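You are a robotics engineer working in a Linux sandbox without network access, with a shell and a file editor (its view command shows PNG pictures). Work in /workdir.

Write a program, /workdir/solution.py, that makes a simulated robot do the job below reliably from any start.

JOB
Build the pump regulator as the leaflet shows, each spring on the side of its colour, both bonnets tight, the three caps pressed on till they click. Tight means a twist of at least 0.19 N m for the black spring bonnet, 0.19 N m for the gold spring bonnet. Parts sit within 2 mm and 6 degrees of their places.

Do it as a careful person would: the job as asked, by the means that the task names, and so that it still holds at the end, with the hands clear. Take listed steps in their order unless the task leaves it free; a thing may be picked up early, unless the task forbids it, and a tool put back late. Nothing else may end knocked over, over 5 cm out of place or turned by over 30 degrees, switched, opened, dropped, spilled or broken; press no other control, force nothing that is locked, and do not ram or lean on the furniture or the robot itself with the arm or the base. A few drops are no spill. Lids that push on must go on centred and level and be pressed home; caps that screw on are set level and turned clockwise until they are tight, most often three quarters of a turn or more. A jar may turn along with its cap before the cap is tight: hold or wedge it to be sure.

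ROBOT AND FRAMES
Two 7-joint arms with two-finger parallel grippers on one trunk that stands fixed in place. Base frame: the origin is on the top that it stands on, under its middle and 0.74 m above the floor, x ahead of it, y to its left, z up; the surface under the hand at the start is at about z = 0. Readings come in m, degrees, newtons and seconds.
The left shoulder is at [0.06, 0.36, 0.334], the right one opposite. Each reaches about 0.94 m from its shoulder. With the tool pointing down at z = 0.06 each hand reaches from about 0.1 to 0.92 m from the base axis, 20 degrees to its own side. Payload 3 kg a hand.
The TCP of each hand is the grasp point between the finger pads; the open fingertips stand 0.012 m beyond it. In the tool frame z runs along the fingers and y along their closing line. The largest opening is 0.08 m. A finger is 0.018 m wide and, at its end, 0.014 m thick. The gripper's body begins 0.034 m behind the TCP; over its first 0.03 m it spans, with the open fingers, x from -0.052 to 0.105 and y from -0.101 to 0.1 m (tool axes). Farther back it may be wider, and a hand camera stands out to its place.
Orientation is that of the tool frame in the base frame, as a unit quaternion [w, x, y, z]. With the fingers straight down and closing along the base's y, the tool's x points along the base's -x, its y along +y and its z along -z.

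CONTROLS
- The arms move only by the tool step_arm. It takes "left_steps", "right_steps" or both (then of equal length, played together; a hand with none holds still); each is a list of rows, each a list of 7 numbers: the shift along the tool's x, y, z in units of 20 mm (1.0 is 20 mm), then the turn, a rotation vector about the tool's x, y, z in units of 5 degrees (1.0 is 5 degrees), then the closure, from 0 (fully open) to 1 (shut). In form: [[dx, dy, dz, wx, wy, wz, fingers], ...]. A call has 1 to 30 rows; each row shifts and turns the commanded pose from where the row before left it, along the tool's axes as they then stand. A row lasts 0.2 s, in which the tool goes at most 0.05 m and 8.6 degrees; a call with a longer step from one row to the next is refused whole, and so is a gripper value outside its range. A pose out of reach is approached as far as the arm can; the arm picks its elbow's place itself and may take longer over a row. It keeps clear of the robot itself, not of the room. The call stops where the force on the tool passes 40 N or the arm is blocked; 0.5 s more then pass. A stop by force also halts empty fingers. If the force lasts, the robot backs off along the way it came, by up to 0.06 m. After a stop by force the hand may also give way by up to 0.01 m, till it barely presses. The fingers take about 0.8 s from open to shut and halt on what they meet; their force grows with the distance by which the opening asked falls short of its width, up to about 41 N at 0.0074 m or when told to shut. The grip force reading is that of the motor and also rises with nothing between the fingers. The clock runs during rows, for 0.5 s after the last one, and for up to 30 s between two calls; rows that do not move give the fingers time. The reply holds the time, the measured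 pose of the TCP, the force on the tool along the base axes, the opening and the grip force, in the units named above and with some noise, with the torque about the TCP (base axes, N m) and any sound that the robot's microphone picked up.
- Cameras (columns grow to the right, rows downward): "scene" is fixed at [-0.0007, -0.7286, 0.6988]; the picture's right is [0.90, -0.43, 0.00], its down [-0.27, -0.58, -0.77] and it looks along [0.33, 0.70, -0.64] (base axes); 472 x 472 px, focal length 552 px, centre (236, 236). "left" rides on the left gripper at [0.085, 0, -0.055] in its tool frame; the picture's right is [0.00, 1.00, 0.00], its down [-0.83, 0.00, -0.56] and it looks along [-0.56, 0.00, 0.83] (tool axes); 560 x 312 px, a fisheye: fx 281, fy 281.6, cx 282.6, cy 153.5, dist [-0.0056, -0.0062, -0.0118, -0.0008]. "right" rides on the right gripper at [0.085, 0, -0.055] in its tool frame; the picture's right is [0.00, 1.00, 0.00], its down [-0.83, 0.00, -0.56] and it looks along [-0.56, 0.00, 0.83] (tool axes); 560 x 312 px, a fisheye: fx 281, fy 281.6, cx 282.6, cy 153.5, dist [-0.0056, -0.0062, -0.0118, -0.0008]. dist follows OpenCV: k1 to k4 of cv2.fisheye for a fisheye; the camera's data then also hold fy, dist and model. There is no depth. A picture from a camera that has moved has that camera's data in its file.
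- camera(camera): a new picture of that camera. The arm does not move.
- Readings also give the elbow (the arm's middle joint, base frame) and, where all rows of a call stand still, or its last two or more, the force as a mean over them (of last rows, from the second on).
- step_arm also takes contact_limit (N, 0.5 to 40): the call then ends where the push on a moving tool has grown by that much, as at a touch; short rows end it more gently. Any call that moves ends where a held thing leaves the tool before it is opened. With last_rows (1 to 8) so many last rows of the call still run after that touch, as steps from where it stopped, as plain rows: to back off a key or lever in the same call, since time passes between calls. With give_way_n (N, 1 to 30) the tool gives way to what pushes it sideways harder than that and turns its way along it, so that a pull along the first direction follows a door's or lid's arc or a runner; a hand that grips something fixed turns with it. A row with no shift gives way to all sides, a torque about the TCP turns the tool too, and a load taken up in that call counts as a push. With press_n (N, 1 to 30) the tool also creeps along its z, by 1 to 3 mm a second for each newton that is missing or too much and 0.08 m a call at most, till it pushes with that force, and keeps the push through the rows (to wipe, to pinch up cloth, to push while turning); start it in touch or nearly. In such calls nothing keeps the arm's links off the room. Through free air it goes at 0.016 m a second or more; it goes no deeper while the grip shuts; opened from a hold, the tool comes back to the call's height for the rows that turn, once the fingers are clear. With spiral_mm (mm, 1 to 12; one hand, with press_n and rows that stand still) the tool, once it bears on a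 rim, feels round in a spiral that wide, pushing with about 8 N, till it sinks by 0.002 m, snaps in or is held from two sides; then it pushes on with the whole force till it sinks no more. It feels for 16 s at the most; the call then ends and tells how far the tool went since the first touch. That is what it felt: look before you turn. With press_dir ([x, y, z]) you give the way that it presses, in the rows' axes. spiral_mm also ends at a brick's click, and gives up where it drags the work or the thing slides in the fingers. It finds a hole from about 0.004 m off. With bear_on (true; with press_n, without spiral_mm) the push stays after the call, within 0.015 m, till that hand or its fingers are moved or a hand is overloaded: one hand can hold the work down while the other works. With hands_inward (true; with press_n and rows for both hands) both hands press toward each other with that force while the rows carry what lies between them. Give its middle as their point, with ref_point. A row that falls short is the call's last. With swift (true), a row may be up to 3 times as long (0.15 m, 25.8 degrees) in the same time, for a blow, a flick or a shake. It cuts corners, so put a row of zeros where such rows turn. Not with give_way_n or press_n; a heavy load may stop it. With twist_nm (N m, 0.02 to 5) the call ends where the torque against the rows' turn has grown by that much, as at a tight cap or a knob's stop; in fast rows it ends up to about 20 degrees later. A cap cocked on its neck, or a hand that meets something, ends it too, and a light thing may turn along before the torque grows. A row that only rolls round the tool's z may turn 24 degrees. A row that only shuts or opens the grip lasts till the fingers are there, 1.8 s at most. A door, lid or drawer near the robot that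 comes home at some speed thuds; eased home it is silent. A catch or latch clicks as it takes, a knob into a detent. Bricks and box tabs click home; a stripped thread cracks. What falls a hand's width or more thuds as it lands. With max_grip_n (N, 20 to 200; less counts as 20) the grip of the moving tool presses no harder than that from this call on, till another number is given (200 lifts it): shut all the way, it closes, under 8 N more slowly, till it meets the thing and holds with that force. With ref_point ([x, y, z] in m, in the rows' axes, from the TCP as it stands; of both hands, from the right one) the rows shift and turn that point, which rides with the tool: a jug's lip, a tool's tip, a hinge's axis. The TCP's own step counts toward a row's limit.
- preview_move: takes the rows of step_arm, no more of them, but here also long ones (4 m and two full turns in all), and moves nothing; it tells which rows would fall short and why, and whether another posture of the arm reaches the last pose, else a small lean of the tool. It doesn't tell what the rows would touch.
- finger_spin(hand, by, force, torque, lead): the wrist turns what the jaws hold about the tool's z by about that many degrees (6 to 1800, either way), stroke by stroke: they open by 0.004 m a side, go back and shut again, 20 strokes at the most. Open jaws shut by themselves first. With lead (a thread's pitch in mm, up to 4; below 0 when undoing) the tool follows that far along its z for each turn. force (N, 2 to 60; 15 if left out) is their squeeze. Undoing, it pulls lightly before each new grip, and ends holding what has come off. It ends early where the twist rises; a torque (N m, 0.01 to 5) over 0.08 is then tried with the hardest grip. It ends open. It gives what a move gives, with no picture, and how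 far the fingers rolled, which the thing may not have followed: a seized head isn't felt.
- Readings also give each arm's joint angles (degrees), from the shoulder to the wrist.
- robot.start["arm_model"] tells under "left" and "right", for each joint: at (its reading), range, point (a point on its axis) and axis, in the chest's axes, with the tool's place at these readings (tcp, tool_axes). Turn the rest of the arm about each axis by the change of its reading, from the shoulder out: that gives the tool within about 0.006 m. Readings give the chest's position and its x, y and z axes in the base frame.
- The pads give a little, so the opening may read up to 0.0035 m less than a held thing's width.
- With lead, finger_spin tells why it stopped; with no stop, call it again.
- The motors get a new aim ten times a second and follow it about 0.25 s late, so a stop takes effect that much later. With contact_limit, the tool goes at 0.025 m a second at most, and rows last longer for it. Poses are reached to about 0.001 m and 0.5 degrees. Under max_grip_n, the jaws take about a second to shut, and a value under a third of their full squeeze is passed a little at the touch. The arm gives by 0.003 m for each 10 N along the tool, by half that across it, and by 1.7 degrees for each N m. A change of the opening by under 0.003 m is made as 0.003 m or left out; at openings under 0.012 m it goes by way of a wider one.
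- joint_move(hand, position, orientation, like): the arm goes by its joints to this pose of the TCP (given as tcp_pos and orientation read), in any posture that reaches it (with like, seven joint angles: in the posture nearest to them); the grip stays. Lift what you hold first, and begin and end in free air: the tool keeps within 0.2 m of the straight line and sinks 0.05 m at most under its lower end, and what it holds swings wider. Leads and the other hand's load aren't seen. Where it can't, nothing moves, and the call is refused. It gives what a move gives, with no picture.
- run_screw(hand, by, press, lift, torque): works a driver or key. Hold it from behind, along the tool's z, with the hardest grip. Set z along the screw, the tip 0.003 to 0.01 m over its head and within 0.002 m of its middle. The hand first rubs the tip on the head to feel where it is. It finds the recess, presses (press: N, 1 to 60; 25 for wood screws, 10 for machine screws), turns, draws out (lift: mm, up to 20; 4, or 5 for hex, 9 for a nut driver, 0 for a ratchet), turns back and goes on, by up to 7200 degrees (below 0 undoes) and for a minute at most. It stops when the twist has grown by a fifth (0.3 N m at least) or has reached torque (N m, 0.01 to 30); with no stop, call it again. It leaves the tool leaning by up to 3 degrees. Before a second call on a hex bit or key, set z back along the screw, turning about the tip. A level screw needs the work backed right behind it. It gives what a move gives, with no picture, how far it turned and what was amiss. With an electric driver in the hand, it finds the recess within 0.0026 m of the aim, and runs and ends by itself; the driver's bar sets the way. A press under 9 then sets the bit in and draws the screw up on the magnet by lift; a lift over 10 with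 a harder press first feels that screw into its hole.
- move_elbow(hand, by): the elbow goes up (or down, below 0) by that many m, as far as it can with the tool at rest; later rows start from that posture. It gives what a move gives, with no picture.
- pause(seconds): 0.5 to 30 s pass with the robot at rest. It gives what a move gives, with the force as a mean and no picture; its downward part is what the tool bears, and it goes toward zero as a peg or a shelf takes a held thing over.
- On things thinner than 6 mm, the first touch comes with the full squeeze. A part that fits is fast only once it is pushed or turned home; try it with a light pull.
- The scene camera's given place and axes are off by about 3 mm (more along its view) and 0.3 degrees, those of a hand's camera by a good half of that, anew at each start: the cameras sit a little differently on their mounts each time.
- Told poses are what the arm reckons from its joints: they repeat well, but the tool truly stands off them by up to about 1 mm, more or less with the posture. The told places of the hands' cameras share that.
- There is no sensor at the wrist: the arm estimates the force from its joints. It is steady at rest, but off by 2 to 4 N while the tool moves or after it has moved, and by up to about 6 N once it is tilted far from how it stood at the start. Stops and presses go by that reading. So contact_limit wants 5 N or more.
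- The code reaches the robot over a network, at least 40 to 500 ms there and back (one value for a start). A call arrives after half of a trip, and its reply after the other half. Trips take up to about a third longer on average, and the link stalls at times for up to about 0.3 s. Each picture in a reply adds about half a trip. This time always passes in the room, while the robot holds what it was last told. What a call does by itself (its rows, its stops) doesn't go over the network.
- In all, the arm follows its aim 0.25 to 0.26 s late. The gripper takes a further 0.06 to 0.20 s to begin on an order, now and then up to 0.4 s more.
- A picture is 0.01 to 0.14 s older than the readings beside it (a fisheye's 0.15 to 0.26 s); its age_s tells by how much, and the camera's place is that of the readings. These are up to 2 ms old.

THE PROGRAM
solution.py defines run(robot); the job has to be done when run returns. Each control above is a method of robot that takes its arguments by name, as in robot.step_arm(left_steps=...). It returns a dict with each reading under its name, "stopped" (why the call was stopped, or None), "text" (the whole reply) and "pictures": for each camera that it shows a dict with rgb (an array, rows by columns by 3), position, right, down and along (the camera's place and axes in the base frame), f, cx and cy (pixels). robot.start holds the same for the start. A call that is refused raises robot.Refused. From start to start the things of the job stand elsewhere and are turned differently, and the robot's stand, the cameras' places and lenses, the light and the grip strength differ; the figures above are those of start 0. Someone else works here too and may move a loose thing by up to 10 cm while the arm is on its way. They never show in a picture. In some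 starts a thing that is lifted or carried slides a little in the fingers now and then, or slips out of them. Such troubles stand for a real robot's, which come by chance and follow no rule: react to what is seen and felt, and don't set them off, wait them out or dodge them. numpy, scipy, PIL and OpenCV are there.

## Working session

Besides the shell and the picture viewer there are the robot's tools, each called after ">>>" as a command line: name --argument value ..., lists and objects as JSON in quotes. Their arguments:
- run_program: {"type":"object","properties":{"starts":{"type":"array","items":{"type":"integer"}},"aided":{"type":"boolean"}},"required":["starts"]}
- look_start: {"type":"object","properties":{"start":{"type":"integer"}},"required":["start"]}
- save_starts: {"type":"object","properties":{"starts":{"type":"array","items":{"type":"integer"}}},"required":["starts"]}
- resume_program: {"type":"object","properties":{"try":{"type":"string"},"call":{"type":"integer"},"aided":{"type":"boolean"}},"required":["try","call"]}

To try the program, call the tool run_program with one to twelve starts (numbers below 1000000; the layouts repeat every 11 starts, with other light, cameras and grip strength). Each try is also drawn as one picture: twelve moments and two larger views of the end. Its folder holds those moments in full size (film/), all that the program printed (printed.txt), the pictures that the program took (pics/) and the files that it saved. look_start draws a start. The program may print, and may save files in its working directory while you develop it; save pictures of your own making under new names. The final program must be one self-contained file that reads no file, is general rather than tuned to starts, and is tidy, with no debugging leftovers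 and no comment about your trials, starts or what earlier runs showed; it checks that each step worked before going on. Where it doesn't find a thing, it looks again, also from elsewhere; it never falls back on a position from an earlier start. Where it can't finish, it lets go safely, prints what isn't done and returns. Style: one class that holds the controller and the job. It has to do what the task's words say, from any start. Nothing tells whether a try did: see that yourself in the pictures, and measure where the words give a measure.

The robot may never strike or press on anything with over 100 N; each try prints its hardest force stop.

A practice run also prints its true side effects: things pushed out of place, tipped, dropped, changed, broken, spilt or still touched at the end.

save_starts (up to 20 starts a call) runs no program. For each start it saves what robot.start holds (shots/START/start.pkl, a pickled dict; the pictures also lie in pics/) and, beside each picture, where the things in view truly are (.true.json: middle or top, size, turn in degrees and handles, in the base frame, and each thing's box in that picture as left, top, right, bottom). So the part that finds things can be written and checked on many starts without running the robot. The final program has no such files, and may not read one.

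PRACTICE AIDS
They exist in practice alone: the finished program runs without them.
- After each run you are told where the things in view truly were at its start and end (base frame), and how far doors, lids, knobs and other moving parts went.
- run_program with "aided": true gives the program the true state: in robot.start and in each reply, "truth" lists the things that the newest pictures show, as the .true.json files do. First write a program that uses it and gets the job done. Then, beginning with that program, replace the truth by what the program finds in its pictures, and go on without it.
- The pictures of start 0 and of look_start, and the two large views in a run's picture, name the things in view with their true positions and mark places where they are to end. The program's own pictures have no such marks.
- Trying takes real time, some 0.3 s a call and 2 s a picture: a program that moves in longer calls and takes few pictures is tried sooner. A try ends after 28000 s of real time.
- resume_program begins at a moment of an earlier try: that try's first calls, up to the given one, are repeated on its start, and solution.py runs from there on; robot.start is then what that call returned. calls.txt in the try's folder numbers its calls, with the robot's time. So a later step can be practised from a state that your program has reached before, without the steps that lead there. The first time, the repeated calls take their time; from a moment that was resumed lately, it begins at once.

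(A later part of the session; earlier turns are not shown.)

```bash
cd /workdir && cat src/20_see.py
```

```text
    # ---------------------------------------------------------------- pictures

    def look(self, hand):
        self.note(self.robot.pause(seconds=0.5))
        reply = self.robot.camera(camera=hand)
        keep(self, hand, reply)
        return self.view(hand, reply['pictures'][hand])

    @staticmethod
    def lens_map(picture):
        """For each pixel of a view, where it lies in the fisheye picture."""
        lens = np.array([[picture['f'], 0, picture['cx']], [0, picture['fy'], picture['cy']], [0, 0, 1]])
        ideal = np.array([[VIEW_FOCUS, 0, VIEW_SIZE[0] / 2], [0, VIEW_FOCUS, VIEW_SIZE[1] / 2], [0, 0, 1]])
        return cv2.fisheye.initUndistortRectifyMap(lens, np.array(picture['dist'], float), np.eye(3), ideal,
                                                   tuple(VIEW_SIZE.tolist()), cv2.CV_32FC1)

    def view(self, hand, picture):
        """A picture made ready for use: straightened, balanced and sorted by colour."""
        camera = self.cameras[hand]
        if 'lens' not in camera:
            camera['lens'] = self.lens_map(picture)
        rgb = cv2.remap(np.asarray(picture['rgb'], np.uint8), *camera['lens'], cv2.INTER_CUBIC)
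        framed = cv2.remap(np.ones(picture['rgb'].shape[:2], np.uint8), *camera['lens'], cv2.INTER_NEAREST)
        at, tool = self.pose(hand)
        axes = Rotation.from_matrix(np.array([picture[key] for key in ('right', 'down', 'along')]).T).as_matrix()
        view = dict(hand=hand, at=at, tool=tool, place=(picture['position'] - at) @ tool, axes=tool.T @ axes)
        fingers = [at + piece @ tool.T for piece in self.finger_pieces(self.opening(hand))]
        view['clear'] = (cv2.erode(framed, np.ones((7, 7), np.uint8)) > 0) & ~self.cover(view, fingers, 3)
        view['robot'] = self.cover(view, self.own_pieces() + self.link_pieces(hand), 5)
        if 'bench' not in camera:
            area = self.cover(view, [self.block(ORIGIN, (100, 440), (-500, 550), (0,))]) & view['clear']
            camera['bench'] = np.median(rgb[area] / (rgb[area].mean(1, keepdims=True) + 1), 0).astype(np.float32)
        shares = self.colour_shares(rgb / camera['bench'])
        return dict(view, rgb=rgb, shares={name: (255 * share).astype(np.uint8) for name, share in shares.items()})

    @classmethod
    def colour_shares(cls, rgb):
        """For each colour and for the bare bench, how much of each pixel shows it."""
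        red, green, blue = cv2.split(cv2.GaussianBlur(rgb, (0, 0), 0.8))
        tint = 3 * np.dstack([red - green, green - blue]) / (red + green + blue + 12)[..., None]
        nearest = (tint @ cls.unit(np.array([COLOURS[name] for name in FAINTEST], np.float32)).T).argmax(2)
        strength = cv2.magnitude(tint[..., 0], tint[..., 1])
        share = np.clip(strength / np.array(list(FAINTEST.values()), np.float32)[nearest] - 0.5, 0, 1)
        shares = {name: share * (nearest == k) for k, name in enumerate(FAINTEST)}
        shares['blue'] = shares['grey'] * np.clip((strength - 0.41) / 0.18, 0, 1)
        shares['grey'] = shares['grey'] - shares['blue']
        return {**shares, 'bench': 1 - share}

    @staticmethod
    def finger_pieces(opening):
        half = opening / MM / 2
        sections = [[(9, half, half + 14, 12), (10, half - 1, half + 16, -10)],
                    [(10, half + 2, half + 16, -8), (11, half + 10, half + 34, -34)]]
        return [np.array([(x, sign * y, z) for width, inner, outer, z in section for x in (-width, width)
                          for y in (inner, outer)]) * MM for section in sections for sign in (1, -1)]

    def link_pieces(self, looking):
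        """Convex pieces round the links of both arms and round the other hand."""
        ball = np.vstack([self.circle(UP * np.sin(rise), UP, np.cos(rise), 8) for rise in (-1.1, -0.4, 0.4, 1.1)])
        pieces = []
        for hand in SIDE:
            tcp, _, points, _ = self.forward(hand, np.radians([self.now[hand + '_joint angles']]))
            links = [(points[0, 1], points[0, 3], 0.085)]
            if hand != looking:
                links += [(points[0, 3], points[0, 5], 0.08), (points[0, 5], tcp[0], 0.12)]
            pieces += [np.vstack([start + radius * ball, end + radius * ball]) for start, end, radius in links]
        return pieces

    def seen_from(self, view, points):
        """Points in the frame of a view's camera, its mounting error taken out."""
        camera = self.cameras[view['hand']]
        local = ((points - view['at']) @ view['tool'] - camera['offset']) @ camera['turn']
        return (local - view['place']) @ view['axes']

    @staticmethod
    def flatten(local):
        return VIEW_FOCUS * local[..., :2] / np.maximum(local[..., 2:], 0.005) + VIEW_SIZE / 2

    def project(self, view, points):
        return self.flatten(self.seen_from(view, points))

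    def outline(self, view, piece):
        """The convex outline of a piece in a view, cut off just before the camera."""
        local = self.seen_from(view, piece)
        front, back = local[local[:, 2] > 0.01], local[local[:, 2] <= 0.01]
        if len(back):
            share = (front[:, None, 2:] - 0.01) / (front[:, None, 2:] - back[:, 2:])
            front = np.vstack([front, (front[:, None] + share * (back - front[:, None])).reshape(-1, 3)])
        return cv2.convexHull(self.flatten(front).astype(np.float32))[:, 0] if len(front) > 2 else None

    def cover(self, view, pieces, margin=0):
        """The pixels that some pieces cover."""
        mask = np.zeros(VIEW_SIZE[::-1], np.uint8)
        for outline in (self.outline(view, piece) for piece in pieces):
            if outline is not None:
                cv2.fillPoly(mask, [np.round(outline).astype(np.int32)], 1)
        return cv2.dilate(mask, cv2.getStructuringElement(cv2.MORPH_ELLIPSE, (2 * margin + 1,) * 2)) > 0

    @staticmethod
    def sample(image, pixels):
        pixels = pixels.astype(np.float32)
        return cv2.remap(image, pixels[..., 0], pixels[..., 1], cv2.INTER_LINEAR).astype(np.float32)

    # ---------------------------------------------------------------- fitting edges

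    def rim_points(self, view, pieces, spacing=3.0):
        """Points along the joint outline of convex pieces, and its outward normals in the view."""
        outlines, points, normals = [self.outline(view, piece) for piece in pieces], [], []
        for piece, own in zip(pieces, outlines):
            if self.seen_from(view, piece)[:, 2].min() < 0.015:
                continue
            flat = self.project(view, piece).astype(np.float32)
            order = cv2.convexHull(flat, returnPoints=False)[:, 0]
            order = np.append(order, order[0])
            sides = np.diff(flat[order], axis=0)
            along = np.append(0, np.cumsum(np.linalg.norm(sides, axis=1)))
            stations = np.arange(spacing / 2, along[-1], max(spacing, along[-1] / 120))
            side = np.searchsorted(along, stations) - 1
            spots = np.stack([np.interp(stations, along, values) for values in piece[order].T], 1)
            outward = self.unit(sides[side, ::-1] * [1, -1])
            beyond = self.project(view, spots) + 1.5 * outward
            bare = [all(other is own or other is None or cv2.pointPolygonTest(other, tuple(pixel), False) < 0
                        for other in outlines) for pixel in beyond]
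            points.append(spots[bare])
            normals.append(outward[bare])
        return np.vstack([np.zeros((0, 3))] + points), np.vstack([np.zeros((0, 2))] + normals)

    def edge_response(self, view, pixels, normals, colour, offsets):
        """How much each offset along the normals looks like the edge of a thing of that colour."""
        line = pixels[:, None] + offsets[:, None] * normals[:, None]
        along = np.array([-1.5, 0, 1.5])[:, None, None, None] * (normals[:, ::-1] * [1, -1])[:, None]
        inner, outer = (sum(self.sample(view['rgb'], line + shift + step * normals[:, None]) for shift in along)
                        / self.cameras[view['hand']]['bench'] for step in (-1, 1))
        change = (inner - outer) / (inner.mean((1, 2), keepdims=True) + 40)
        bright = change.mean(2)
        if colour in ('light', 'dark'):
            response = np.maximum(bright if colour == 'light' else -bright, 0)
        else:
            tint = -np.diff(change, axis=2)
            toward = tint @ self.unit(np.array(COLOURS[colour]))
            inside = self.sample(view['shares'][colour], line - 2 * normals[:, None]) / 255
            outside = self.sample(view['shares']['bench'], line + 3 * normals[:, None]).max(1, keepdims=True) / 255
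            response = 2 * np.maximum(toward, 0) + (0.7 - 0.55 * outside) * np.abs(bright) * (colour == 'grey')
            response *= 0.2 + 0.8 * inside
        return response / (response.max(1, keepdims=True) + 0.06)

    def align(self, views, shapes, moves, hidden=()):
        """Fits shapes (pieces, colour) to the edges in views.

        moves(view) lists the widest motion that is tried in each direction, as a shift and a turn about the origin.
        Returns how much of each motion it took, and how much of the outline was found."""
        offsets, slopes, responses = np.arange(-24, 24.1, 0.25), [], []
        for view in views:
            usable = (view['clear'] & ~self.cover(view, hidden, 2)).astype(np.float32)
            motion = np.array(moves(view))
            for pieces, colour in shapes:
                points, normals = self.rim_points(view, pieces)
                pixels = self.project(view, points)
                seen = self.sample(usable, pixels[None])[0] > 0.5 if len(points) else []
                if np.any(seen):
                    points, normals, pixels = points[seen], normals[seen], pixels[seen]
                    nudged = points + 0.01 * (motion[:, None, :3] + np.cross(motion[:, None, 3:], points))
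                    slope = 100 * ((self.project(view, nudged) - pixels) * normals).sum(2)
                    slopes.append(np.vstack([slope, np.full(len(points), 0.8)]))
                    near = np.abs(offsets) < np.linalg.norm(slope, axis=0).max() + 3
                    responses.append(np.zeros((len(points), len(offsets)), np.float32))
                    responses[-1][:, near] = self.edge_response(view, pixels, normals, colour, offsets[near])
        if sum(len(response) for response in responses) < 12:
            return np.zeros(len(motion)), 0.0
        amounts, found = self.best_fit(np.hstack(slopes), np.vstack(responses), offsets)
        return amounts[:-1], found

    @staticmethod
    def best_fit(slopes, responses, offsets):
        """The amounts of motion that carry most outline points onto edges: a wide search, then least squares."""
        def score(tries, blur):
            index = np.clip(np.round((tries @ slopes - offsets[0]) * 4).astype(int), 0, len(offsets) - 1)
            return cv2.GaussianBlur(responses, (0, 1), blur)[np.arange(len(responses)), index].mean(-1)

        dice, best = np.random.default_rng(0), np.zeros(len(slopes))
        for width, blur in ((1.0, 5.0), (0.5, 3.0), (0.25, 2.0), (0.12, 1.0)):
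            tries = np.clip(best + width * dice.uniform(-1, 1, (800, len(best))), -1, 1)
            tries[0] = best
            best = tries[np.argmax(score(tries, blur) - 0.01 * (tries ** 2).sum(1))]
        for window in np.linspace(1.5, 0.9, 14):
            pull = responses ** 3 * np.exp(-0.5 * ((offsets - (best @ slopes)[:, None]) / window) ** 2)
            trust = pull.sum(1) + 1e-9
            weighted = slopes * trust / trust.max()
            best = np.linalg.solve(weighted @ slopes.T + 0.15 * np.eye(len(best)), weighted @ (pull @ offsets / trust))
        return best, float(score(best, 0.5))

    @staticmethod
    def shifts(size, *directions):
        return [np.append(size * np.asarray(direction), (0, 0, 0)) for direction in directions]

    @staticmethod
    def turns(degrees, pivot, *axes):
        return [np.radians(degrees) * np.append(np.cross(pivot, axis), axis) for axis in axes]

    def fit(self, views, shapes, pivot, moves, hidden=()):
        """Aligns shapes that move as one; returns the pivot's shift, the turn and how much outline was found."""
        amounts, found = self.align(views, shapes, lambda view: moves, hidden)
        shift, spin = np.split(amounts @ moves, 2)
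        return shift + np.cross(spin, pivot), Rotation.from_rotvec(spin).as_matrix(), found
```

```bash
cd /workdir && cat src/30_find.py
```

```text
    # ---------------------------------------------------------------- finding the fixtures

    @staticmethod
    def grid(xs, ys, cell):
        x, y = np.meshgrid(np.arange(*xs, cell), np.arange(*ys, cell), indexing='ij')
        return np.dstack([x, y, np.zeros_like(x)])

    def plan(self, views, images, points):
        """The mean of what the views' images show at a grid of points; near views count more."""
        total, weights = 0.0, 0.4
        for view, image in zip(views, images):
            local = self.seen_from(view, points)
            pixels = self.flatten(local)
            weight = np.minimum(0.35 / np.linalg.norm(local, axis=-1), 1.3) ** 2
            weight *= self.sample((image != 0).astype(np.float32), pixels)
            total, weights = total + weight * self.sample(image, pixels), weights + weight
        return total / weights

    def evidence(self, view, colour, hidden=()):
        """An image that is 1 where a colour shows, -1 on the bare bench and 0 where neither can be told."""
        shares = view['shares']
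        shown = shares[colour] * ~(view['robot'] | self.cover(view, hidden, 2))
        return (shown.astype(np.float32) - shares['bench']) * view['clear'] / 255

    def find_block(self, views, colour, height, x, y, area, yaws, hidden=()):
        """The place where a level rectangle (its spans in mm) of a colour stands out best from the bench."""
        points = self.grid(*area, 0.004)
        plan = self.plan(views, [self.evidence(view, colour, hidden) for view in views], points + height * UP)
        size = (int(np.hypot(np.abs(x).max(), np.abs(y).max()) / 4) + 5) * 0.004
        pattern, best = self.grid((-size, size + MM), (-size, size + MM), 0.004) / MM, (0.0, None)
        for yaw in yaws:
            a, b = pattern @ self.heading(yaw), pattern @ self.heading(yaw + 90)
            outside = np.max([x[0] - a, a - x[1], y[0] - b, b - y[1]], 0)
            kernel = np.clip(-outside / 2, -1, 1) * (outside < 14)
            scores = cv2.filter2D(plan, -1, kernel / np.abs(kernel).sum(), borderType=cv2.BORDER_CONSTANT)
            if scores.max() > best[0]:
                best = scores.max(), dict(centre=points.reshape(-1, 3)[scores.argmax()], yaw=float(yaw))
        log('block', colour, best)
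        return best[1] if best[0] > 0.25 else None

    def fit_place(self, views, place, shapes, reach, turn, hidden=()):
        """Moves a place on the bench till the shapes that stand there meet the views' edges."""
        for share in (1.0, 0.4):
            moves = self.shifts(reach * share, (1, 0, 0), (0, 1, 0)) + self.turns(turn * share, place['centre'], UP)
            shift, spin, found = self.fit(views, shapes(place), place['centre'], moves, hidden)
            place.update(centre=place['centre'] + shift, yaw=place['yaw'] + self.bearing(spin[:, 0]))
        return found

    def slab(self, place, length, width, corner, heights):
        """A block with rounded upright edges, all in mm."""
        return np.vstack([self.circle(centre, UP, corner * MM, 12) for centre in self.block(
            place, (corner - length / 2, length / 2 - corner), (corner - width / 2, width / 2 - corner), heights)])

    def body_shapes(self, body):
        return [([self.slab(body, 88, 220, 3, (0, 10))], 'blue'), ([self.slab(body, 56, 156, 8, (68,))], 'grey')]

    def carrier_shapes(self, carrier):
        return [([self.slab(carrier, 150, 40, 4, (0, 18))], 'grey')]

    def leaflet_piece(self, leaflet):
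        return np.vstack([self.block(leaflet, (0, 193), (-210, 210), (0,)),
                          self.block(leaflet, (186, 193), (-210, 210), (265,))])

    def find_body(self, views):
        """Finds the regulator's body and, by its labels, which is its red side."""
        body = self.find_block(views, 'blue', 0.01, (-44, 44), (-110, 110), ((0.1, 0.6), (-0.5, 0.5)), range(-90, 90, 3))
        if body:
            self.fit_place(views, body, self.body_shapes, 0.007, 3)
            self.body = max((body, dict(body, yaw=body['yaw'] + 180)), key=lambda turned: self.label_match(views, turned))

    def find_fixtures(self, views):
        """Finds the leaflet and the two carriers."""
        self.carriers = []
        self.leaflet = self.find_block(views, 'grey', 0.0, (0, 200), (-210, 210), ((0.3, 0.8), (-0.55, 0.65)),
                                       range(-30, 31, 2), self.fixed_pieces())
        if self.leaflet:
            log('leaflet', self.fit_place(views, self.leaflet, lambda place: [([self.leaflet_piece(place)], 'grey')], 0.012, 2))
        for _ in range(2):
            carrier = self.find_block(views, 'grey', 0.016, (-75, 75), (-20, 20), ((0.0, 0.62), (-0.56, 0.62)),
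                                      range(-180, 0, 4), self.scenery())
            if carrier:
                log('carrier', self.fit_place(views, carrier, self.carrier_shapes, 0.006, 4, self.scenery()))
                self.carriers.append(carrier)

    def bore_shapes(self):
        """The sharp edges on top of the empty body."""
        discs = [(0, 68, 6.7, 'dark'), (1, 77, 6.3, 'dark'), (-1, 77, 7.8, 'dark'),
                 (1, 78, 12.8, 'light'), (-1, 78, 12.8, 'light')]
        return [([self.circle(self.port(side) + z * MM * UP, UP, radius * MM, 48)], shade)
                for side, z, radius, shade in discs] + self.body_shapes(self.body)[1:]

    def label_match(self, views, body):
        """How much red and green shows where a heading of the body puts its two labels."""
        return sum(float(view['shares'][colour][self.cover(view, [self.block(body, (-28, 28), span, (30, 60))])].sum())
                   for view in views for colour, span in (('red', (20, 75)), ('green', (-75, -20))))

    def calibrate(self, hand, views):
        """Fits the place of the body and the mounting error of a hand's camera to views from all round."""
        camera = self.cameras[hand]
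        for size, turn in ((0.005, 0.3), (0.003, 0.6), (0.0015, 0.4), (0.001, 0.4)):
            body = self.shifts(size, (1, 0, 0), (0, 1, 0)) + self.turns(turn, self.body['centre'], UP)
            amounts, found = self.align(views, self.bore_shapes(), lambda view: (
                body + self.shifts(-size, *view['tool'].T) + self.turns(-turn, view['at'], *view['tool'].T)))
            self.body = dict(centre=self.body['centre'] + size * np.append(amounts[:2], 0),
                             yaw=self.body['yaw'] + turn * amounts[2])
            camera.update(offset=camera['offset'] + size * amounts[3:6],
                          turn=Rotation.from_rotvec(np.radians(turn) * amounts[6:]).as_matrix() @ camera['turn'])
        log('calibrated', hand, self.body, camera['offset'], np.degrees(Rotation.from_matrix(camera['turn']).as_rotvec()), found)
        if found > 0.55:
            camera['body'] = self.body

    def find_bench(self, views):
        """Marks the cells of the height map that lie on the bench top."""
        points = self.grid(*BENCH, 0.004)
        plan = self.plan(views, [(view['shares']['bench'] / np.float32(127) - 1) * view['clear'] for view in views], points)
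        bare = cv2.morphologyEx((plan > 0.2).astype(np.uint8), cv2.MORPH_OPEN, np.ones((5, 5), np.uint8))
        _, labels, sizes, _ = cv2.connectedComponentsWithStats(bare)
        top = points[labels == 1 + sizes[1:, cv2.CC_STAT_AREA].argmax()]
        self.bench = cv2.erode(self.height_map([top + UP]), np.ones((7, 7), np.uint8)) > 0

    def scenery(self):
        """Convex pieces of the body, the carriers and the leaflet."""
        return self.fixed_pieces() + ([self.leaflet_piece(self.leaflet)] if self.leaflet else [])

    # ---------------------------------------------------------------- finding the parts

    def posed(self, kind, spot, stance):
        """A part that rests with its middle over a spot: upright (90), inverted (-90) or lying, top toward a heading."""
        rings = np.array(PARTS[kind]['rings']) * MM
        if stance in ('upright', 'inverted'):
            axis = UP if stance == 'upright' else -UP
        else:
            rises = np.radians(np.arange(-25, 25.1, 0.5))[:, None, None]
            heights = (rings[:, 2:] * np.cos(rises) - (rings[:, :2] - self.balance(kind)) * np.sin(rises)).max((1, 2))
            rise = rises.ravel()[heights.argmin()]
            axis = self.heading(stance) * np.cos(rise) + UP * np.sin(rise)
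        thing = dict(kind=kind, foot=spot - axis * self.length(kind) / 2, axis=axis)
        thing['foot'][2] += spot[2] - np.vstack(self.hulls(thing))[:, 2].min()
        return thing

    def match(self, thing, views, images, reach):
        """Slides a part over the bench to where its outline holds the most evidence, and notes how well it fits."""
        steps = self.grid((-reach, reach + 1e-6), (-reach, reach + 1e-6), max(0.5 * MM, reach / 14))
        pieces, sums, area = self.hulls(thing, 16), np.zeros((*steps.shape[:2], 2)), 1.0
        for view, image in zip(views, images):
            local = self.seen_from(view, self.middle(thing) + steps)
            pixels = self.flatten(local)
            centre = pixels[len(steps) // 2, len(steps) // 2]
            if local[..., 2].min() < 0.04 or np.any(np.abs(centre - VIEW_SIZE / 2) > VIEW_SIZE / 2 + 20):
                continue
            flat = [cv2.convexHull(self.project(view, piece).astype(np.float32))[:, 0] for piece in pieces]
            corner, far = np.floor(np.vstack(flat).min(0)) - 1, np.ceil(np.vstack(flat).max(0)) + 2
            mask = np.zeros((3 * (far - corner)).astype(int)[::-1], np.float32)
            for outline in flat:
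                cv2.fillConvexPoly(mask, np.round(3 * (outline - corner) + 1).astype(np.int32), 1)
            mask = cv2.resize(mask, None, fx=1 / 3, fy=1 / 3, interpolation=cv2.INTER_AREA)
            span = np.ceil(np.abs(pixels - centre).max((0, 1))) + 1
            patch = self.sample(image, self.grid(*np.stack([corner - span, far + span], 1), 1).transpose(1, 0, 2))
            held, told = (cv2.matchTemplate(layer, mask, cv2.TM_CCORR) for layer in (patch, np.abs(patch)))
            held = (held + cv2.dilate(held, np.ones((3, 3), np.uint8))) / 2
            sums += self.sample(np.dstack([held, told]), pixels - centre + span)
            area += mask.sum()
        best = np.unravel_index(sums[..., 0].argmax(), steps.shape[:2])
        score, told = sums[best]
        return dict(thing, foot=thing['foot'] + steps[best], score=score - 0.08 * (area - told),
                    fit=score / (told + 20), seen=told / area)

    def poses_near(self, kind, spot, views, images):
        """The best place near a spot for each of the ways in which a part can rest."""
        def attempt(stance, place, reach):
            return self.match(self.posed(kind, place * [1, 1, 0] + spot * UP, stance), views, images, reach)

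        def best(things):
            return max(things, key=lambda thing: thing['score'])

        rings, length = PARTS[kind]['rings'], self.length(kind)
        stances = ['upright'] + ['inverted'] * (len(rings) > 1 and length < 0.03)
        poses = [attempt(stance, spot, 0.012) for stance in stances]
        rough = best(attempt(heading, spot, 0.008 + length / 3) for heading in range(0, 360 if len(rings) > 1 else 180, 20))
        for flip in (0, 180)[:len(rings)]:
            lying = best(attempt(self.bearing(rough['axis']) + flip + turn, self.middle(rough), 0.008) for turn in (-8, 0, 8))
            poses.append(best(attempt(self.bearing(lying['axis']) + turn, self.middle(lying), 0.004) for turn in (-4, 0, 4)))
        return poses

    def colour_evidence(self, views, colour, known):
        """Evidence for a colour in each view, without what the scenery and the known parts account for."""
        hidden = [piece for thing in known for piece in self.hulls(thing)]
        if colour == 'grey':
            hidden += self.scenery()
        else:
            hidden += [self.leaflet_piece(self.leaflet)] if self.leaflet else []
            hidden += [self.block(self.body, (-28, 28), (-78, 78), (36, 60))] * (colour in ('red', 'green'))
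        return [self.evidence(view, colour, hidden) for view in views]

    def refine(self, thing, views, reach=0.003, hidden=()):
        """A part moved over the bench, and turned if it lies, till its outline meets the edges in the views."""
        middle, colour = self.middle(thing), PARTS[thing['kind']]['colour']
        moves = self.shifts(reach, (1, 0, 0), (0, 1, 0))
        if self.stance(thing) == 'lying':
            moves += self.turns(6, middle, UP)
        shift, spin, found = self.fit(views, [(self.hulls(thing, 48), colour)], middle, moves, hidden)
        return dict(thing, foot=middle + shift + spin @ (thing['foot'] - middle), axis=spin @ thing['axis'], edges=found)

    def hollow_on_top(self, cap, views):
        """Above 0 where the views show that a tamper cap's dark, open end is the one taken for its top."""
        radius, votes = PARTS[cap['kind']]['rings'][0][2] * MM, 0.0
        for sign, centre in ((1, cap['foot'] + cap['axis'] * self.length(cap['kind'])), (-1, cap['foot'])):
            spots = np.stack([self.circle(centre, cap['axis'], share * radius) for share in (0.25, 0.82)])
            for view in views:
                sight = view['at'] + view['tool'] @ view['place'] - centre
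                facing = sign * cap['axis'] @ self.unit(sight)
                pixels = self.project(view, spots)
                if facing > 0.3 and self.sample(view['clear'].astype(np.uint8), pixels).all():
                    middle, rim = np.median(self.sample(view['rgb'], pixels).max(2), 1)
                    votes += sign * facing * np.clip(0.75 - middle / (rim + 1), -0.25, 0.25) / np.linalg.norm(sight)
        return votes

    def right_way_up(self, thing, views):
        """A part as it is, or turned end for end if the views show it so."""
        turned = dict(thing, foot=thing['foot'] + thing['axis'] * self.length(thing['kind']), axis=-thing['axis'])
        if 'tamper' in thing['kind']:
            log('   hollow', round(self.hollow_on_top(thing, views), 2))
            return turned if self.hollow_on_top(thing, views) > 0 else thing
        if len(PARTS[thing['kind']]['rings']) > 1 and self.length(thing['kind']) < 0.03 and self.stance(thing) != 'lying':
            turned = self.refine(turned, views)
            log('   flip', round(thing['edges'], 2), round(turned['edges'], 2))
            return turned if turned['edges'] > thing['edges'] + 0.06 else thing
        return thing

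    def spools_in_carriers(self, views, kinds, area):
        """The spools that stand in the carriers' holes."""
        holes = [hole for carrier in self.carriers for hole in self.block(carrier, (-50, 0, 50), (0,), (6,))
                 if all(low < value < high for value, (low, high) in zip(hole, area))]
        found = []
        for kind in ('pressure spool', 'flow spool'):
            taken = [thing['foot'] for thing in self.things + found]
            tries = [self.refine(dict(kind=kind, foot=hole, axis=UP, sunk=12), views, 0.0015) for hole in holes
                     if kind in kinds and all(np.linalg.norm(hole - foot) > 0.01 for foot in taken)]
            log('   holes', kind, [round(t['edges'], 2) for t in tries])
            best = max(tries, key=lambda thing: thing['edges'], default=None)
            if best and best['edges'] > 0.42:
                found.append(best)
        return found

    @staticmethod
    def count_like(thing, things):
        """How many of some parts are of a part's kind and rest just like it."""
        return sum(other['kind'] == thing['kind'] and other['axis'] @ thing['axis'] > 0.95
                   and np.linalg.norm(other['foot'] - thing['foot']) < 0.004 for other in things)

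    def detect(self, views, kinds, area=BENCH):
        """Looks in an area for parts of the listed kinds, apart from those already known."""
        points = self.grid(*area, MAP_CELL)
        points[..., 2] = self.at_points(self.height_map(self.fixed_pieces()), points)
        free = self.at_points(self.bench & (self.own < 0.04), points)
        found = self.spools_in_carriers(views, kinds, area)
        wanted = list(kinds)
        for thing in found:
            wanted.remove(thing['kind'])
        for colour in ('yellow', 'red', 'green', 'brass', 'grey'):
            fresh, misses = free.copy(), 0
            while misses < 4 and any(PARTS[kind]['colour'] == colour for kind in wanted):
                images = self.colour_evidence(views, colour, self.things + found)
                plan = cv2.GaussianBlur(self.plan(views, images, points + 0.008 * UP), (0, 0), 2.0) * fresh
                if plan.max() < 0.2:
                    break
                spot = points.reshape(-1, 3)[plan.argmax()]
                tries = [thing for kind in PARTS if PARTS[kind]['colour'] == colour
                         for thing in self.poses_near(kind, spot, views, images)]
                most = max(thing['score'] for thing in tries)
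                near = sorted(views, key=lambda view: np.linalg.norm(self.seen_from(view, spot)))[:12]
                tries = [self.refine(thing, near) for thing in tries if thing['score'] >= most - 0.25 * abs(most)]
                thing = max(tries, key=lambda thing: thing['score'] / abs(most) + 1.5 * thing['edges']
                            + 0.1 * (thing['kind'] in wanted) + 0.07 * thing['axis'][2]
                            - 0.3 * self.count_like(thing, self.misjudged))
                log('   blob', colour, spot, round(plan.max(), 2), [(t['kind'], self.stance(t), int(t['score']), round(t['fit'], 2), round(t['seen'], 2), round(t['edges'], 2)) for t in sorted(tries, key=lambda t: -t['score'])[:4]])
                if thing['kind'] in wanted and thing['fit'] > 0.6 and thing['seen'] > 0.25:
                    wanted.remove(thing['kind'])
                    found.append(self.right_way_up(thing, near))
                else:
                    misses += 1
                    fresh &= np.linalg.norm((points - spot)[..., :2], axis=2) > 0.015
        return found
```

```bash
cd /workdir && sed -n 1,250p src/40_job.py
```

```text
    # ---------------------------------------------------------------- keeping track of the parts

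    def loose(self):
        return [thing for thing in self.things if 'step' not in thing]

    def steps_left(self):
        return [step for step in STEPS if all(thing.get('step') != step for thing in self.things)]

    def missing(self):
        """The kinds of the parts whose place is not known."""
        kinds = [step.kind for step in STEPS]
        for thing in self.things + [self.held] * bool(self.held):
            kinds.remove(thing['kind'])
        return kinds

    def others(self, thing):
        return [other for other in self.things if other is not thing]

    def doubt(self, thing):
        """Forgets where a part is, and has it looked for there."""
        self.things = self.others(thing)
        self.doubts.append(self.middle(thing))

    def fitted(self, step):
        """A step's part in its final place."""
        top = 78 if 'spool' in step.kind else 68
        return dict(kind=step.kind, foot=self.port(step.side) + step.rest * MM * UP, axis=UP,
                    sunk=max(0, top - step.rest), step=step)

    def clear_arms(self):
        for hand in sorted(SIDE, key=lambda hand: -abs(self.pose(hand)[0][1])):
            places = self.pose(hand)[0] * [1, 1, 0], np.array(READY[:3]) * [1, SIDE[hand], 0]
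            self.play(hand, self.rows(hand, [(place + READY[2] * UP, self.frame(0.0)) for place in places], 0.045))
            self.swing(hand, *PARKED)

    def views_from(self, hand, stations):
        """Takes a picture at each station (x, y, z, yaw) that the hand gets to."""
        self.use(hand)
        self.closure[hand] = 0.0
        views = []
        for *place, yaw in stations:
            if self.reachable(hand, self.route(hand, np.array(place), self.frame(yaw))):
                self.travel(hand, np.array(place), self.frame(yaw))
                views.append(self.look(hand))
        return views

    def survey(self, shift=0.0):
        """Looks over the whole bench with both hands, and finds the fixtures and all loose parts anew."""
        views = {hand: self.views_from(hand, [(x - shift, side * (y + shift), z, side * (yaw - 400 * shift))
                                              for x, y, z, yaw in SURVEY]) for hand, side in SIDE.items()}
        if not self.body:
            self.find_body(sum(views.values(), []))
        if not self.body:
            return
        for hand in reversed(SIDE):
            if 'body' not in self.cameras[hand] and not self.things:
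                close = self.views_from(hand, [(*self.port(side)[:2], z, SIDE[hand] * yaw)
                                               for side, z, yaw in CLOSE_UPS])
                self.calibrate(hand, views[hand][2::3] + close)
                views[hand] += close
        views = sum(views.values(), [])
        self.things = [thing for thing in self.things if 'step' in thing]
        self.find_fixtures(views)
        self.find_bench(views)
        self.things += self.detect(views, self.missing())
        tell(self, *self.things)

    def look_round(self, spot):
        """Looks at a spot from three sides, and finds anew the parts that are in doubt there."""
        log('look round', spot)
        views, low = [], max(0.14, self.at_points(self.swollen(self.relief(), 0.03), spot) + 0.02)
        for middle in (0, 120, 240):
            options = [(abs(turn) / 15 - tilt / 10 + 60 * rise, spot * [1, 1, 0] + (low + rise) * UP
                        - short * self.heading(middle + turn), (middle + turn, tilt, 0), 0.08)
                       for turn in (0, 20, -20, 40, -40) for tilt in (0, -15) for rise in (0, 0.03, 0.07)
                       for short in (0.03, 0.08)]
            found = self.choose(options, self.relief(), hover=0.0)
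            if found:
                hand, point, axes, _ = found
                self.closure[hand] = 0.0
                self.travel(hand, point, axes)
                views.append(self.look(hand))
        if views:
            self.review(views)
            self.look_in_port(views, spot)
            self.things += self.detect(views, self.missing(), [(c - 0.2, c + 0.2) for c in spot[:2]])
            tell(self, *self.loose())

    def look_in_port(self, views, spot):
        """Takes note of the next part if it stands in its port; caps and bonnets then still have to be made fast."""
        step = self.steps_left()[0]
        thing = self.fitted(step)
        if step.kind in self.missing() and np.linalg.norm((spot - thing['foot'])[:2]) < 0.05:
            if step.fitting in STANDOFF:
                thing['foot'][2] += STANDOFF[step.fitting] * MM
                del thing['step']
            if self.shows(thing, views):
                self.things.append(thing)

    def review(self, views):
        """Checks the loose parts and the carriers against fresh views, and doubts those that are gone."""
        for thing in self.loose():
            away = min(np.linalg.norm(self.seen_from(view, self.middle(thing))) for view in views)
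            if away < 0.4 and not thing.get('sunk'):
                seen = self.relocate(thing, views)
                log('      review', thing['kind'], round(away, 2), 'fit', round(seen['fit'], 2), 'seen', round(seen['seen'], 2), np.round((seen['foot'] - thing['foot']) * 1000, 1)) if seen['fit'] < 0.7 and seen['seen'] > 0.4 else None
                if seen['seen'] > 0.4 and seen['fit'] < (0.35 if away < 0.25 else -0.2):
                    self.doubt(thing)
        for carrier in self.carriers:
            top = [self.block(carrier, (-70, 70), (-15, 15), (18,))]
            shown = np.concatenate([view['shares']['bench'][self.cover(view, top) & view['clear']] for view in views])
            if len(shown) > 500 and shown.mean() > 0.3 * 255:
                log('      carrier gone', carrier, shown.mean())
                self.stale = True

    def relocate(self, thing, views):
        images = self.colour_evidence(views, PARTS[thing['kind']]['colour'], self.others(thing))
        return self.match(thing, views, images, 0.006)

    def search(self, step):
        """The loose parts for a step; looks again, first near by and then all over, where something is amiss."""
        for attempt in range(4):
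            if attempt:
                self.doubts, self.stale = [], False
                self.survey(0.02 * attempt)
            while self.doubts and not self.stale:
                spot = self.doubts.pop()
                if self.missing():
                    self.look_round(spot)
            if step not in self.steps_left():
                raise self.Upset('the part is in its place already')
            found = [thing for thing in self.loose() if thing['kind'] == step.kind]
            if found and not self.stale:
                return found
        raise self.Failed(f'the {step.kind} is not to be found')

    # ---------------------------------------------------------------- taking and setting down

    def reach(self, hand, point, axes, hover):
        """Travels to some way over a pose, and puts the elbow up there if it has drifted aside."""
        if not self.travel(hand, point + hover * self.way_out(point, axes), axes):
            self.blocked.append((hand, point, self.angles(axes), 8))
            self.retire(hand)
            raise self.Upset('the hand did not get there')
        if abs(self.now[hand + '_joint angles'][2]) > 25:
            self.note(self.robot.move_elbow(hand=hand, by=0.1))
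            log('   elbow', self.now[hand + '_joint angles'], self.now['t'])

    def close_in(self, hand, point, axes, height, step, limit):
        """Feels its way to some height over a pose; tells whether it met anything; backs out if the arm falls short."""
        way = self.way_out(point, axes)
        self.move(hand, point + height * way, axes, step, contact_limit=limit)
        log('   arrived', height, np.round((self.pose(hand)[0] - point - height * way) * 1000, 1))
        if not self.now['stopped'] and np.linalg.norm(self.pose(hand)[0] - point - height * way) > 0.004:
            self.blocked.append((hand, point, self.angles(axes), 12))
            self.move(hand, point + 0.06 * way, axes, 0.01)
            raise self.Upset('the arm falls short')
        return bool(self.now['stopped'])

    def confirm(self, thing, views):
        """Trims the place of a part by close views; raises Upset if it is not as it was known."""
        newest = views[-1]
        if self.hidden(thing, newest['at'], newest['tool']):
            newest['clear'] &= ~self.cover(newest, self.fixed_pieces() + self.own_pieces(), 2)
            log('   hidden', [round(self.in_view(view, thing), 2) for view in views])
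        self.review([newest])
        if self.doubts or self.stale:
            raise self.Upset('something has been moved')
        if max(self.in_view(view, thing) for view in views) < 0.4:
            return
        seen = thing if thing.get('sunk') else self.relocate(thing, views)
        seen = self.refine(self.refine(seen if seen.get('seen', 1) > 0.5 else thing, views), views, 0.001)
        log('   confirm', thing['kind'], 'fit', round(seen.get('fit', 9), 2), 'seen', round(seen.get('seen', 9), 2), 'edges', round(seen['edges'], 2), np.round((self.middle(seen) - self.middle(thing)) * 1000, 1))
        tell(self, seen)
        if seen['edges'] > 0.33 and seen.get('fit', 1) > 0.6:
            seen = self.right_way_up(seen, views)
            thing.update(foot=seen['foot'], axis=seen['axis'])
        elif not self.count_like(thing, self.doubted):
            self.doubted.append(thing)
            self.doubt(thing)
            raise self.Upset('the part is not as it seemed')

    def in_view(self, view, thing):
        """How much of a part a view can show."""
        shown = view['clear'][self.cover(view, self.hulls(thing))]
        return shown.sum() / (len(shown) + 1)

    def view_from_above(self, hand, opening):
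        """A view of what lies under the fingers, from a little farther ahead if the hand has room there."""
        at, tool = self.pose(hand)
        ahead = at - 0.04 * tool[:, 0] * [1, 1, 0]
        room = self.swollen(np.maximum(self.relief(), self.own), 0.006)
        if -tool[2, 2] < 0.97 or self.depth_in(room, ahead + self.hand_points(opening) @ tool.T) > 0:
            return self.look(hand)
        self.move(hand, ahead, tool)
        view = self.look(hand)
        self.move(hand, at, tool)
        return view

    def pick(self, thing, grasp):
        """Takes a loose part by a chosen grasp and lifts it."""
        hand, point, axes, opening = grasp
        self.closure[hand] = 1 - opening / 0.08
        way, views = self.way_out(point, axes), []
        self.reach(hand, point, axes, 0.06)
        for height in (0.028, 0.0):
            views.append(self.look(hand) if views else self.view_from_above(hand, opening))
            middle, axis = self.middle(thing), thing['axis']
            self.confirm(thing, views)
            turn = self.wrap(self.bearing(thing['axis']) - self.bearing(axis)) * (self.stance(thing) == 'lying')
            if np.linalg.norm(self.middle(thing) - middle) > 0.003 or abs(turn) > 4 or thing['axis'] @ axis < 0:
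                raise self.Upset('the part lies a little otherwise')
            spin = Rotation.from_euler('z', turn, degrees=True).as_matrix()
            point, axes = self.middle(thing) + spin @ (point - middle), spin @ axes
            if self.close_in(hand, point, axes, height, 0.01 if height else 0.005, 8):
                state(self, hand, 'TOUCH')
                self.blocked.append((hand, point, self.angles(axes), 25))
                self.back_off(hand, thing, point + 0.06 * way)
            if height:
                self.settle(hand, point + height * way, axes)
        self.set_jaws(hand, 0.0)
        state(self, hand, 'shut')
        if not self.as_wide_as(hand, thing):
            self.set_jaws(hand, opening)
            self.back_off(hand, thing, point + 0.06 * way)
        self.take_in(hand, thing)
        self.move(hand, point + 0.06 * way, step=0.01)

    def as_wide_as(self, hand, thing):
        """Tells whether the shut fingers stand as far apart as they should on a part."""
        part, axis = PARTS[thing['kind']], thing['axis'] @ self.pose(hand)[1]
        if axis[2] < -0.87:
            widths = [part['width']]
        elif abs(axis[1]) > 0.7:
            widths = [high for _, high, _ in part['rings']]
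        else:
            widths = [2 * radius for _, _, radius in part['rings']]
        return any(-3.7 < self.opening(hand) / MM - width < 1.2 for width in widths)

    def back_off(self, hand, thing, place):
        """Gives up a grasp and has the part looked for again."""
        self.move(hand, place, step=0.01)
        self.misjudged.append(thing)
        self.doubt(thing)
        raise self.Upset('the grasp missed')

    def take_in(self, hand, thing):
        """Notes how a part that still rests in its place sits between the shut fingers."""
        at, tool = self.pose(hand)
```

```bash
cd /workdir && sed -n 250,480p src/40_job.py; cat src/99_dev.py
```

```text
        at, tool = self.pose(hand)
        middle, axis = (self.middle(thing) - at) @ tool, thing['axis'] @ tool
        if abs(axis[1]) < 0.7 and abs(tool[2, 1]) < 0.05:
            middle, axis = middle * [1, 0, 1], self.unit(axis * [1, 0, 1])
        self.things = self.others(thing)
        self.held = dict(kind=thing['kind'], foot=middle - axis * self.length(thing['kind']) / 2, axis=axis,
                         width=self.opening(hand))

    def carried(self, at, tool):
        """The held part in the base frame, with the tool at a pose."""
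        return dict(kind=self.held['kind'], foot=at + tool @ self.held['foot'], axis=tool @ self.held['axis'])

    def released(self, at, tool):
        """The held part as it comes to rest on the bench when it is let go at a pose."""
        thing = self.carried(at, tool)
        if self.stance(thing) == 'lying':
            return self.posed(thing['kind'], self.middle(thing) * [1, 1, 0], self.bearing(thing['axis']))
        return self.posed(thing['kind'], thing['foot'] * [1, 1, 0], self.stance(thing))

    def sits_fast(self, hand, view):
        """Notes by how much the held part has slid down in the fingers; tells whether they still hold it as before."""
        at, tool = self.pose(hand)
        thing = self.carried(at, tool)
        drop, _, found = self.fit([view], [(self.hulls(thing, 48), PARTS[thing['kind']]['colour'])], at,
                                  self.shifts(0.008, UP) + self.shifts(0.0006, tool[:, 1]))
        log('   sits', thing['kind'], round(found, 2), np.round(drop * 1000, 1), 'w', self.opening(hand), self.held['width'])
        tell(self, thing)
        if drop[2] < -0.0015 and found > 0.4:
            self.held['foot'] = self.held['foot'] + drop[2] * tool[2]
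        return abs(self.opening(hand) - self.held['width']) < 0.002 and found > 0.2

    def set_down(self, hand):
        """Puts the held part where it is easy to take again, upright if the hand allows it."""
        heights = self.relief()
        maps = [self.swollen(heights, margin) for margin in MARGINS]
        found = self.choose(self.resting_options(hand), heights, (hand,), 0.035,
                            lambda *pose: self.handy(self.released(*pose), maps))
        found = found or self.choose(self.resting_options(hand), heights, (hand,), 0.035)
        if not found:
            raise self.Failed(f'there is no room to set the {self.held["kind"]} down')
        _, point, axes, opening = found
        self.reach(hand, point, axes, 0.035)
        if not self.close_in(hand, point, axes, 0.01, 0.005, 6):
            self.close_in(hand, point, axes, -0.006, 0.0015, 5)
        state(self, hand, 'set down %.1f' % ((self.pose(hand)[0] - point)[2] * 1000))
        self.let_go(hand, opening, self.released(*self.pose(hand)), 0.06)

    def let_go(self, hand, opening, thing, rise):
        self.held = None
        self.things.append(thing)
        self.set_jaws(hand, opening)
        self.move(hand, self.pose(hand)[0] + rise * UP, step=0.01)

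    def grasp_for(self, step):
        """The part for a step that is easiest to take, and the grasp; or else a neighbour that is in the way."""
        def ease(thing):
            return next(self.rank(self.grasp_options(thing), self.relief(thing)), (np.inf,))[0]

        def apart(thing):
            return np.linalg.norm(self.middle(thing) - self.middle(things[0]))

        things = self.search(step)
        fit = [hand for hand in SIDE if (hand, step.side) not in self.unfit]
        neighbours = [thing for thing in sorted(self.loose(), key=apart)[1:4] if apart(thing) < 0.13]
        for thing in (sorted(things, key=ease) if len(things) > 1 else things) + neighbours:
            for hands in (fit, [hand for hand in SIDE if hand not in fit]):
                grasp = hands and self.choose(self.grasp_options(thing), self.relief(thing), hands)
                if grasp:
                    return thing, grasp
        raise self.Failed(f'the {step.kind} is out of reach')

    def fetch(self, step):
        """Gets a step's part into a hand, top up and along the fingers; returns that hand."""
        for _ in range(6):
            thing, grasp = self.grasp_for(step)
            self.pick(thing, grasp)
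            lean = np.degrees(np.arccos(-self.held['axis'][2].clip(-1, 1)))
            if thing['kind'] == step.kind and lean < (3 if step.fitting == 'screwed' else 11.5):
                return grasp[0]
            self.set_down(grasp[0])
        raise self.Failed(f'the {step.kind} could not be got ready')

    # ---------------------------------------------------------------- fitting the parts

    def shows(self, thing, views, hidden=()):
        """Tells whether views show a part's colour and outline where it is meant to stand."""
        colour, pieces = PARTS[thing['kind']]['colour'], self.hulls(thing, 48)
        if not pieces:
            mouth = [self.circle(thing['foot'] * [1, 1, 0] + 0.068 * UP, UP, 0.0065)]
            log('   jet', [self.share(view, colour, mouth) for view in views])
            return max(self.share(view, colour, mouth) for view in views) > 0.15
        _, _, found = self.fit(views, [(pieces, colour)], thing['foot'],
                               self.shifts(0.002, UP) + self.shifts(0.001, (1, 0, 0), (0, 1, 0)), hidden)
        log('   shows', thing['kind'], round(found, 2), [round(self.share(view, colour, pieces, hidden), 2) for view in views])
        return (found > (0.3 if 'spool' in thing['kind'] else 0.38)
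                and max(self.share(view, colour, pieces, hidden) for view in views) > 0.45)

    def share(self, view, colour, pieces, hidden=()):
        """How much of what a view shows of some pieces has a colour."""
        shown = view['shares'][colour][self.cover(view, pieces) & view['clear'] & ~self.cover(view, hidden, 2)]
        return shown.sum() / 255 / (len(shown) + 1)

    def present(self, hand, step):
        """Holds the part upright over its port; returns the tool's pose at which the foot meets the rim."""
        tilts, askew = self.holding_tilt(90)
        tilt, rim = tilts[askew.argmin()], self.port(step.side) + step.rim * MM * UP
        options = [(abs(yaw) / 5, rim + 0.003 * UP - self.frame(yaw, tilt) @ self.held['foot'], (yaw, tilt, 0),
                    self.opening(hand) + 0.012) for yaw in range(-180, 180, 20)]
        found = self.choose(options, self.relief(), (hand,), 0.02)
        if not found:
            self.unfit.append((hand, step.side))
            raise self.Upset('this hand cannot bring the part to its port')
        _, point, axes, _ = found
        self.reach(hand, point, axes, 0.025)
        view = self.look(hand)
        if not self.sits_fast(hand, view):
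            raise self.Upset('the part has slid in the fingers')
        stack = [thing for thing in self.things if 'step' in thing and thing['step'].side == step.side]
        if stack and stack[-1]['step'].fitting == 'laid':
            if not self.shows(stack[-1], [view], self.hulls(self.carried(*self.pose(hand)))):
                self.doubt(stack[-1])
                raise self.Upset('the part below has been knocked off')
        return rim - axes @ self.held['foot'], axes

    def lower(self, hand, step, entry, axes):
        """Lowers the held part past its rim, feeling for the opening; tells whether it has gone in."""
        firm = step.fitting in ('sunk', 'snapped') or step.kind == 'spring seat'
        inside = entry[2] - (step.rim - step.inside) * MM
        for x, y in WIDE_AIMS if firm else FINE_AIMS:
            place = entry + axes @ [x, y, 0] * MM * [1, 1, 0]
            self.move(hand, place + 0.004 * UP, axes, 0.005)
            self.settle(hand, place + 0.004 * UP, axes)
            self.move(hand, place - (step.rim - step.low) * MM * UP, axes, 0.002, contact_limit=5)
            state(self, hand, 'peck %s sunk %.1f of %.1f' % ((x, y), (entry[2] - self.pose(hand)[0][2]) * 1000, step.rim - step.inside))
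            if firm and self.pose(hand)[0][2] > inside:
                self.play(hand, self.still(hand, 2), press_n=4 if 'spool' in step.kind else 6, spiral_mm=3, press_dir=(-axes[2]).tolist())
                state(self, hand, 'spiral sunk %.1f' % ((entry[2] - self.pose(hand)[0][2]) * 1000))
                log('   ', [l for l in self.now['text'].split('\n') if not l.startswith(('left', 'right', 'chest', 't:', 'truth'))][:4])
            if self.pose(hand)[0][2] < inside and (step.fitting != 'snapped' or self.press_home(hand)):
                return True
            self.move(hand, self.pose(hand)[0] * [1, 1, 0] + (entry[2] + 0.004) * UP, axes, 0.005)
        return False

    def press_home(self, hand):
        """Presses straight down, harder and harder, till a click is heard."""
        for push in (16, 23, 30):
            if not self.clicked:
                self.play(hand, self.still(hand, 8), press_n=push, press_dir=(-self.pose(hand)[1][2]).tolist())
                state(self, hand, 'press %d' % push)
        return self.clicked

    def stands_twist(self, hand):
        """Tells whether the bonnet between the fingers stands against being turned on."""
        self.set_jaws(hand, 0.0)
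        stop = self.play(hand, [[0, 0, 0, 0, 0, 0.2, 1.0]] * 15, twist_nm=TWIST)
        state(self, hand, 'twist')
        return 'torque' in str(stop)

    def screw_down(self, hand):
        """Runs the bonnet between the fingers down; tells whether it got tight."""
        self.held, turned = None, 0.0
        for _ in range(6):
            self.note(self.robot.finger_spin(hand=hand, by=720, force=30, torque=TWIST, lead=PITCH))
            turned += self.now['fingers rolled']
            state(self, hand, 'spin %s' % self.now.get('fingers rolled'))
            if self.now['stopped'] and turned > LEAST_TURN and self.stands_twist(hand):
                return True
        return False

    def insert(self, hand, step):
        """Fits the held part to its port, lets go of it and checks that it is in place."""
        entry, axes = self.present(hand, step)
        thing, width = self.fitted(step), self.opening(hand)
        self.clicked = False
        if not self.lower(hand, step, entry, axes):
            raise self.Upset('the part did not go in')
        tight = step.fitting != 'screwed' or self.screw_down(hand)
        self.let_go(hand, width + 0.014, thing, 0.035)
        if not tight:
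            self.things.pop()
            raise self.Failed(f'the {step.kind} does not get tight')
        if step.fitting not in STANDOFF:
            if not self.hulls(thing):
                yaw = self.angles(axes)[0]
                self.move(hand, self.port(step.side) + 0.125 * UP + 0.06 * self.heading(yaw), self.frame(yaw))
            if not self.shows(thing, [self.look(hand)]):
                self.doubt(thing)
                raise self.Upset('the part is not in its place')

    def work(self):
        """Takes the steps in their order, and begins a step again when it is upset."""
        tries = dict.fromkeys(STEPS, 0)
        while self.steps_left():
            step = self.steps_left()[0]
            log('=====', step.kind, step.side, self.now['t']) if not tries[step] else None
            tries[step] += 1
            if tries[step] > 20:
                raise self.Failed(f'the {step.kind} could not be fitted')
            try:
                if self.held:
                    self.set_down(self.active)
                self.insert(self.fetch(step), step)
            except self.Upset as upset:
                log('UPSET', upset)

    def run(self):
        """Does the job; where it cannot, it says what is left and lets go safely."""
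        try:
            self.clear_arms()
            self.survey()
            self.work()
        except (self.Failed, self.robot.Refused) as reason:
            print(f'Not done ({reason}): ' + ', '.join(step.kind for step in self.steps_left()))
        self.withdraw()
        log('END', self.now['t'])

    def withdraw(self):
        """Sets down what is still held and takes the hand clear."""
        for _ in range(3):
            try:
                if self.held:
                    self.set_down(self.active)
                if self.active:
                    self.retire(self.active, PARKED)
                return
            except (self.Failed, self.Upset, self.robot.Refused) as reason:
                print(f'The hand is not clear yet: {reason}')


def run(robot):
    Assembler(robot).run()


np.set_printoptions(precision=4, suppress=True, linewidth=200)
OWN = {}
LOG = open('log.txt', 'w')
COUNT = [0]
def log(*a):
    print(*a, file=LOG, flush=True)

def keep(self, hand, reply):
    import pickle, sys
    COUNT[0] += 1
    f = sys._getframe(2)
    tag = f.f_code.co_name
    state = {k: getattr(self, k, None) for k in ('things', 'carriers', 'body', 'leaflet', 'held', 'stack')}
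    state['things'] = [dict(t, step=tuple(t['step'])) if 'step' in t else t for t in state['things']]
    state['cameras'] = {h: {k: v for k, v in c.items() if k != 'lens'} for h, c in self.cameras.items()}
    pickle.dump(dict(pic=reply['pictures'][hand], truth=reply.get('truth'), now={k: v for k, v in self.now.items() if k not in ('pictures', 'truth', 'text')}, hand=hand, tag=tag, state=state), open('s%03d_%s.pkl' % (COUNT[0], tag), 'wb'))
    log('  [pic %d %s t=%s]' % (COUNT[0], tag, self.now['t']))
    self.truth = reply.get('truth')
    for t in self.truth or []: TRUTH.setdefault(t['name'], []).append((COUNT[0], t))

TRUTH = {}
def tell(self, *things):
    for thing in things:
        c = TRUTH.get(thing['kind'], [])[-6:]
        m = self.middle(thing)
        if c:
            n, t = min(c, key=lambda e: np.linalg.norm(m - e[1]['centre']) + 1e-3 * (COUNT[0] - e[0]))
            log('         truth', thing['kind'], self.stance(thing), m, 'err', np.round((m - t['centre']) * 1000, 1), 'tilt', t['tilt'], 'age', COUNT[0] - n)
        else:
            log('         known', thing['kind'], self.stance(thing), m)

def state(self, hand, tag):
    log('  ', tag, self.pose(hand)[0], 'F', self.force(hand), 'T', self.now[hand + '_torque'], 'w', self.opening(hand), self.now[hand + '_grasp_force'], self.now['stopped'], 't', self.now['t'])
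```

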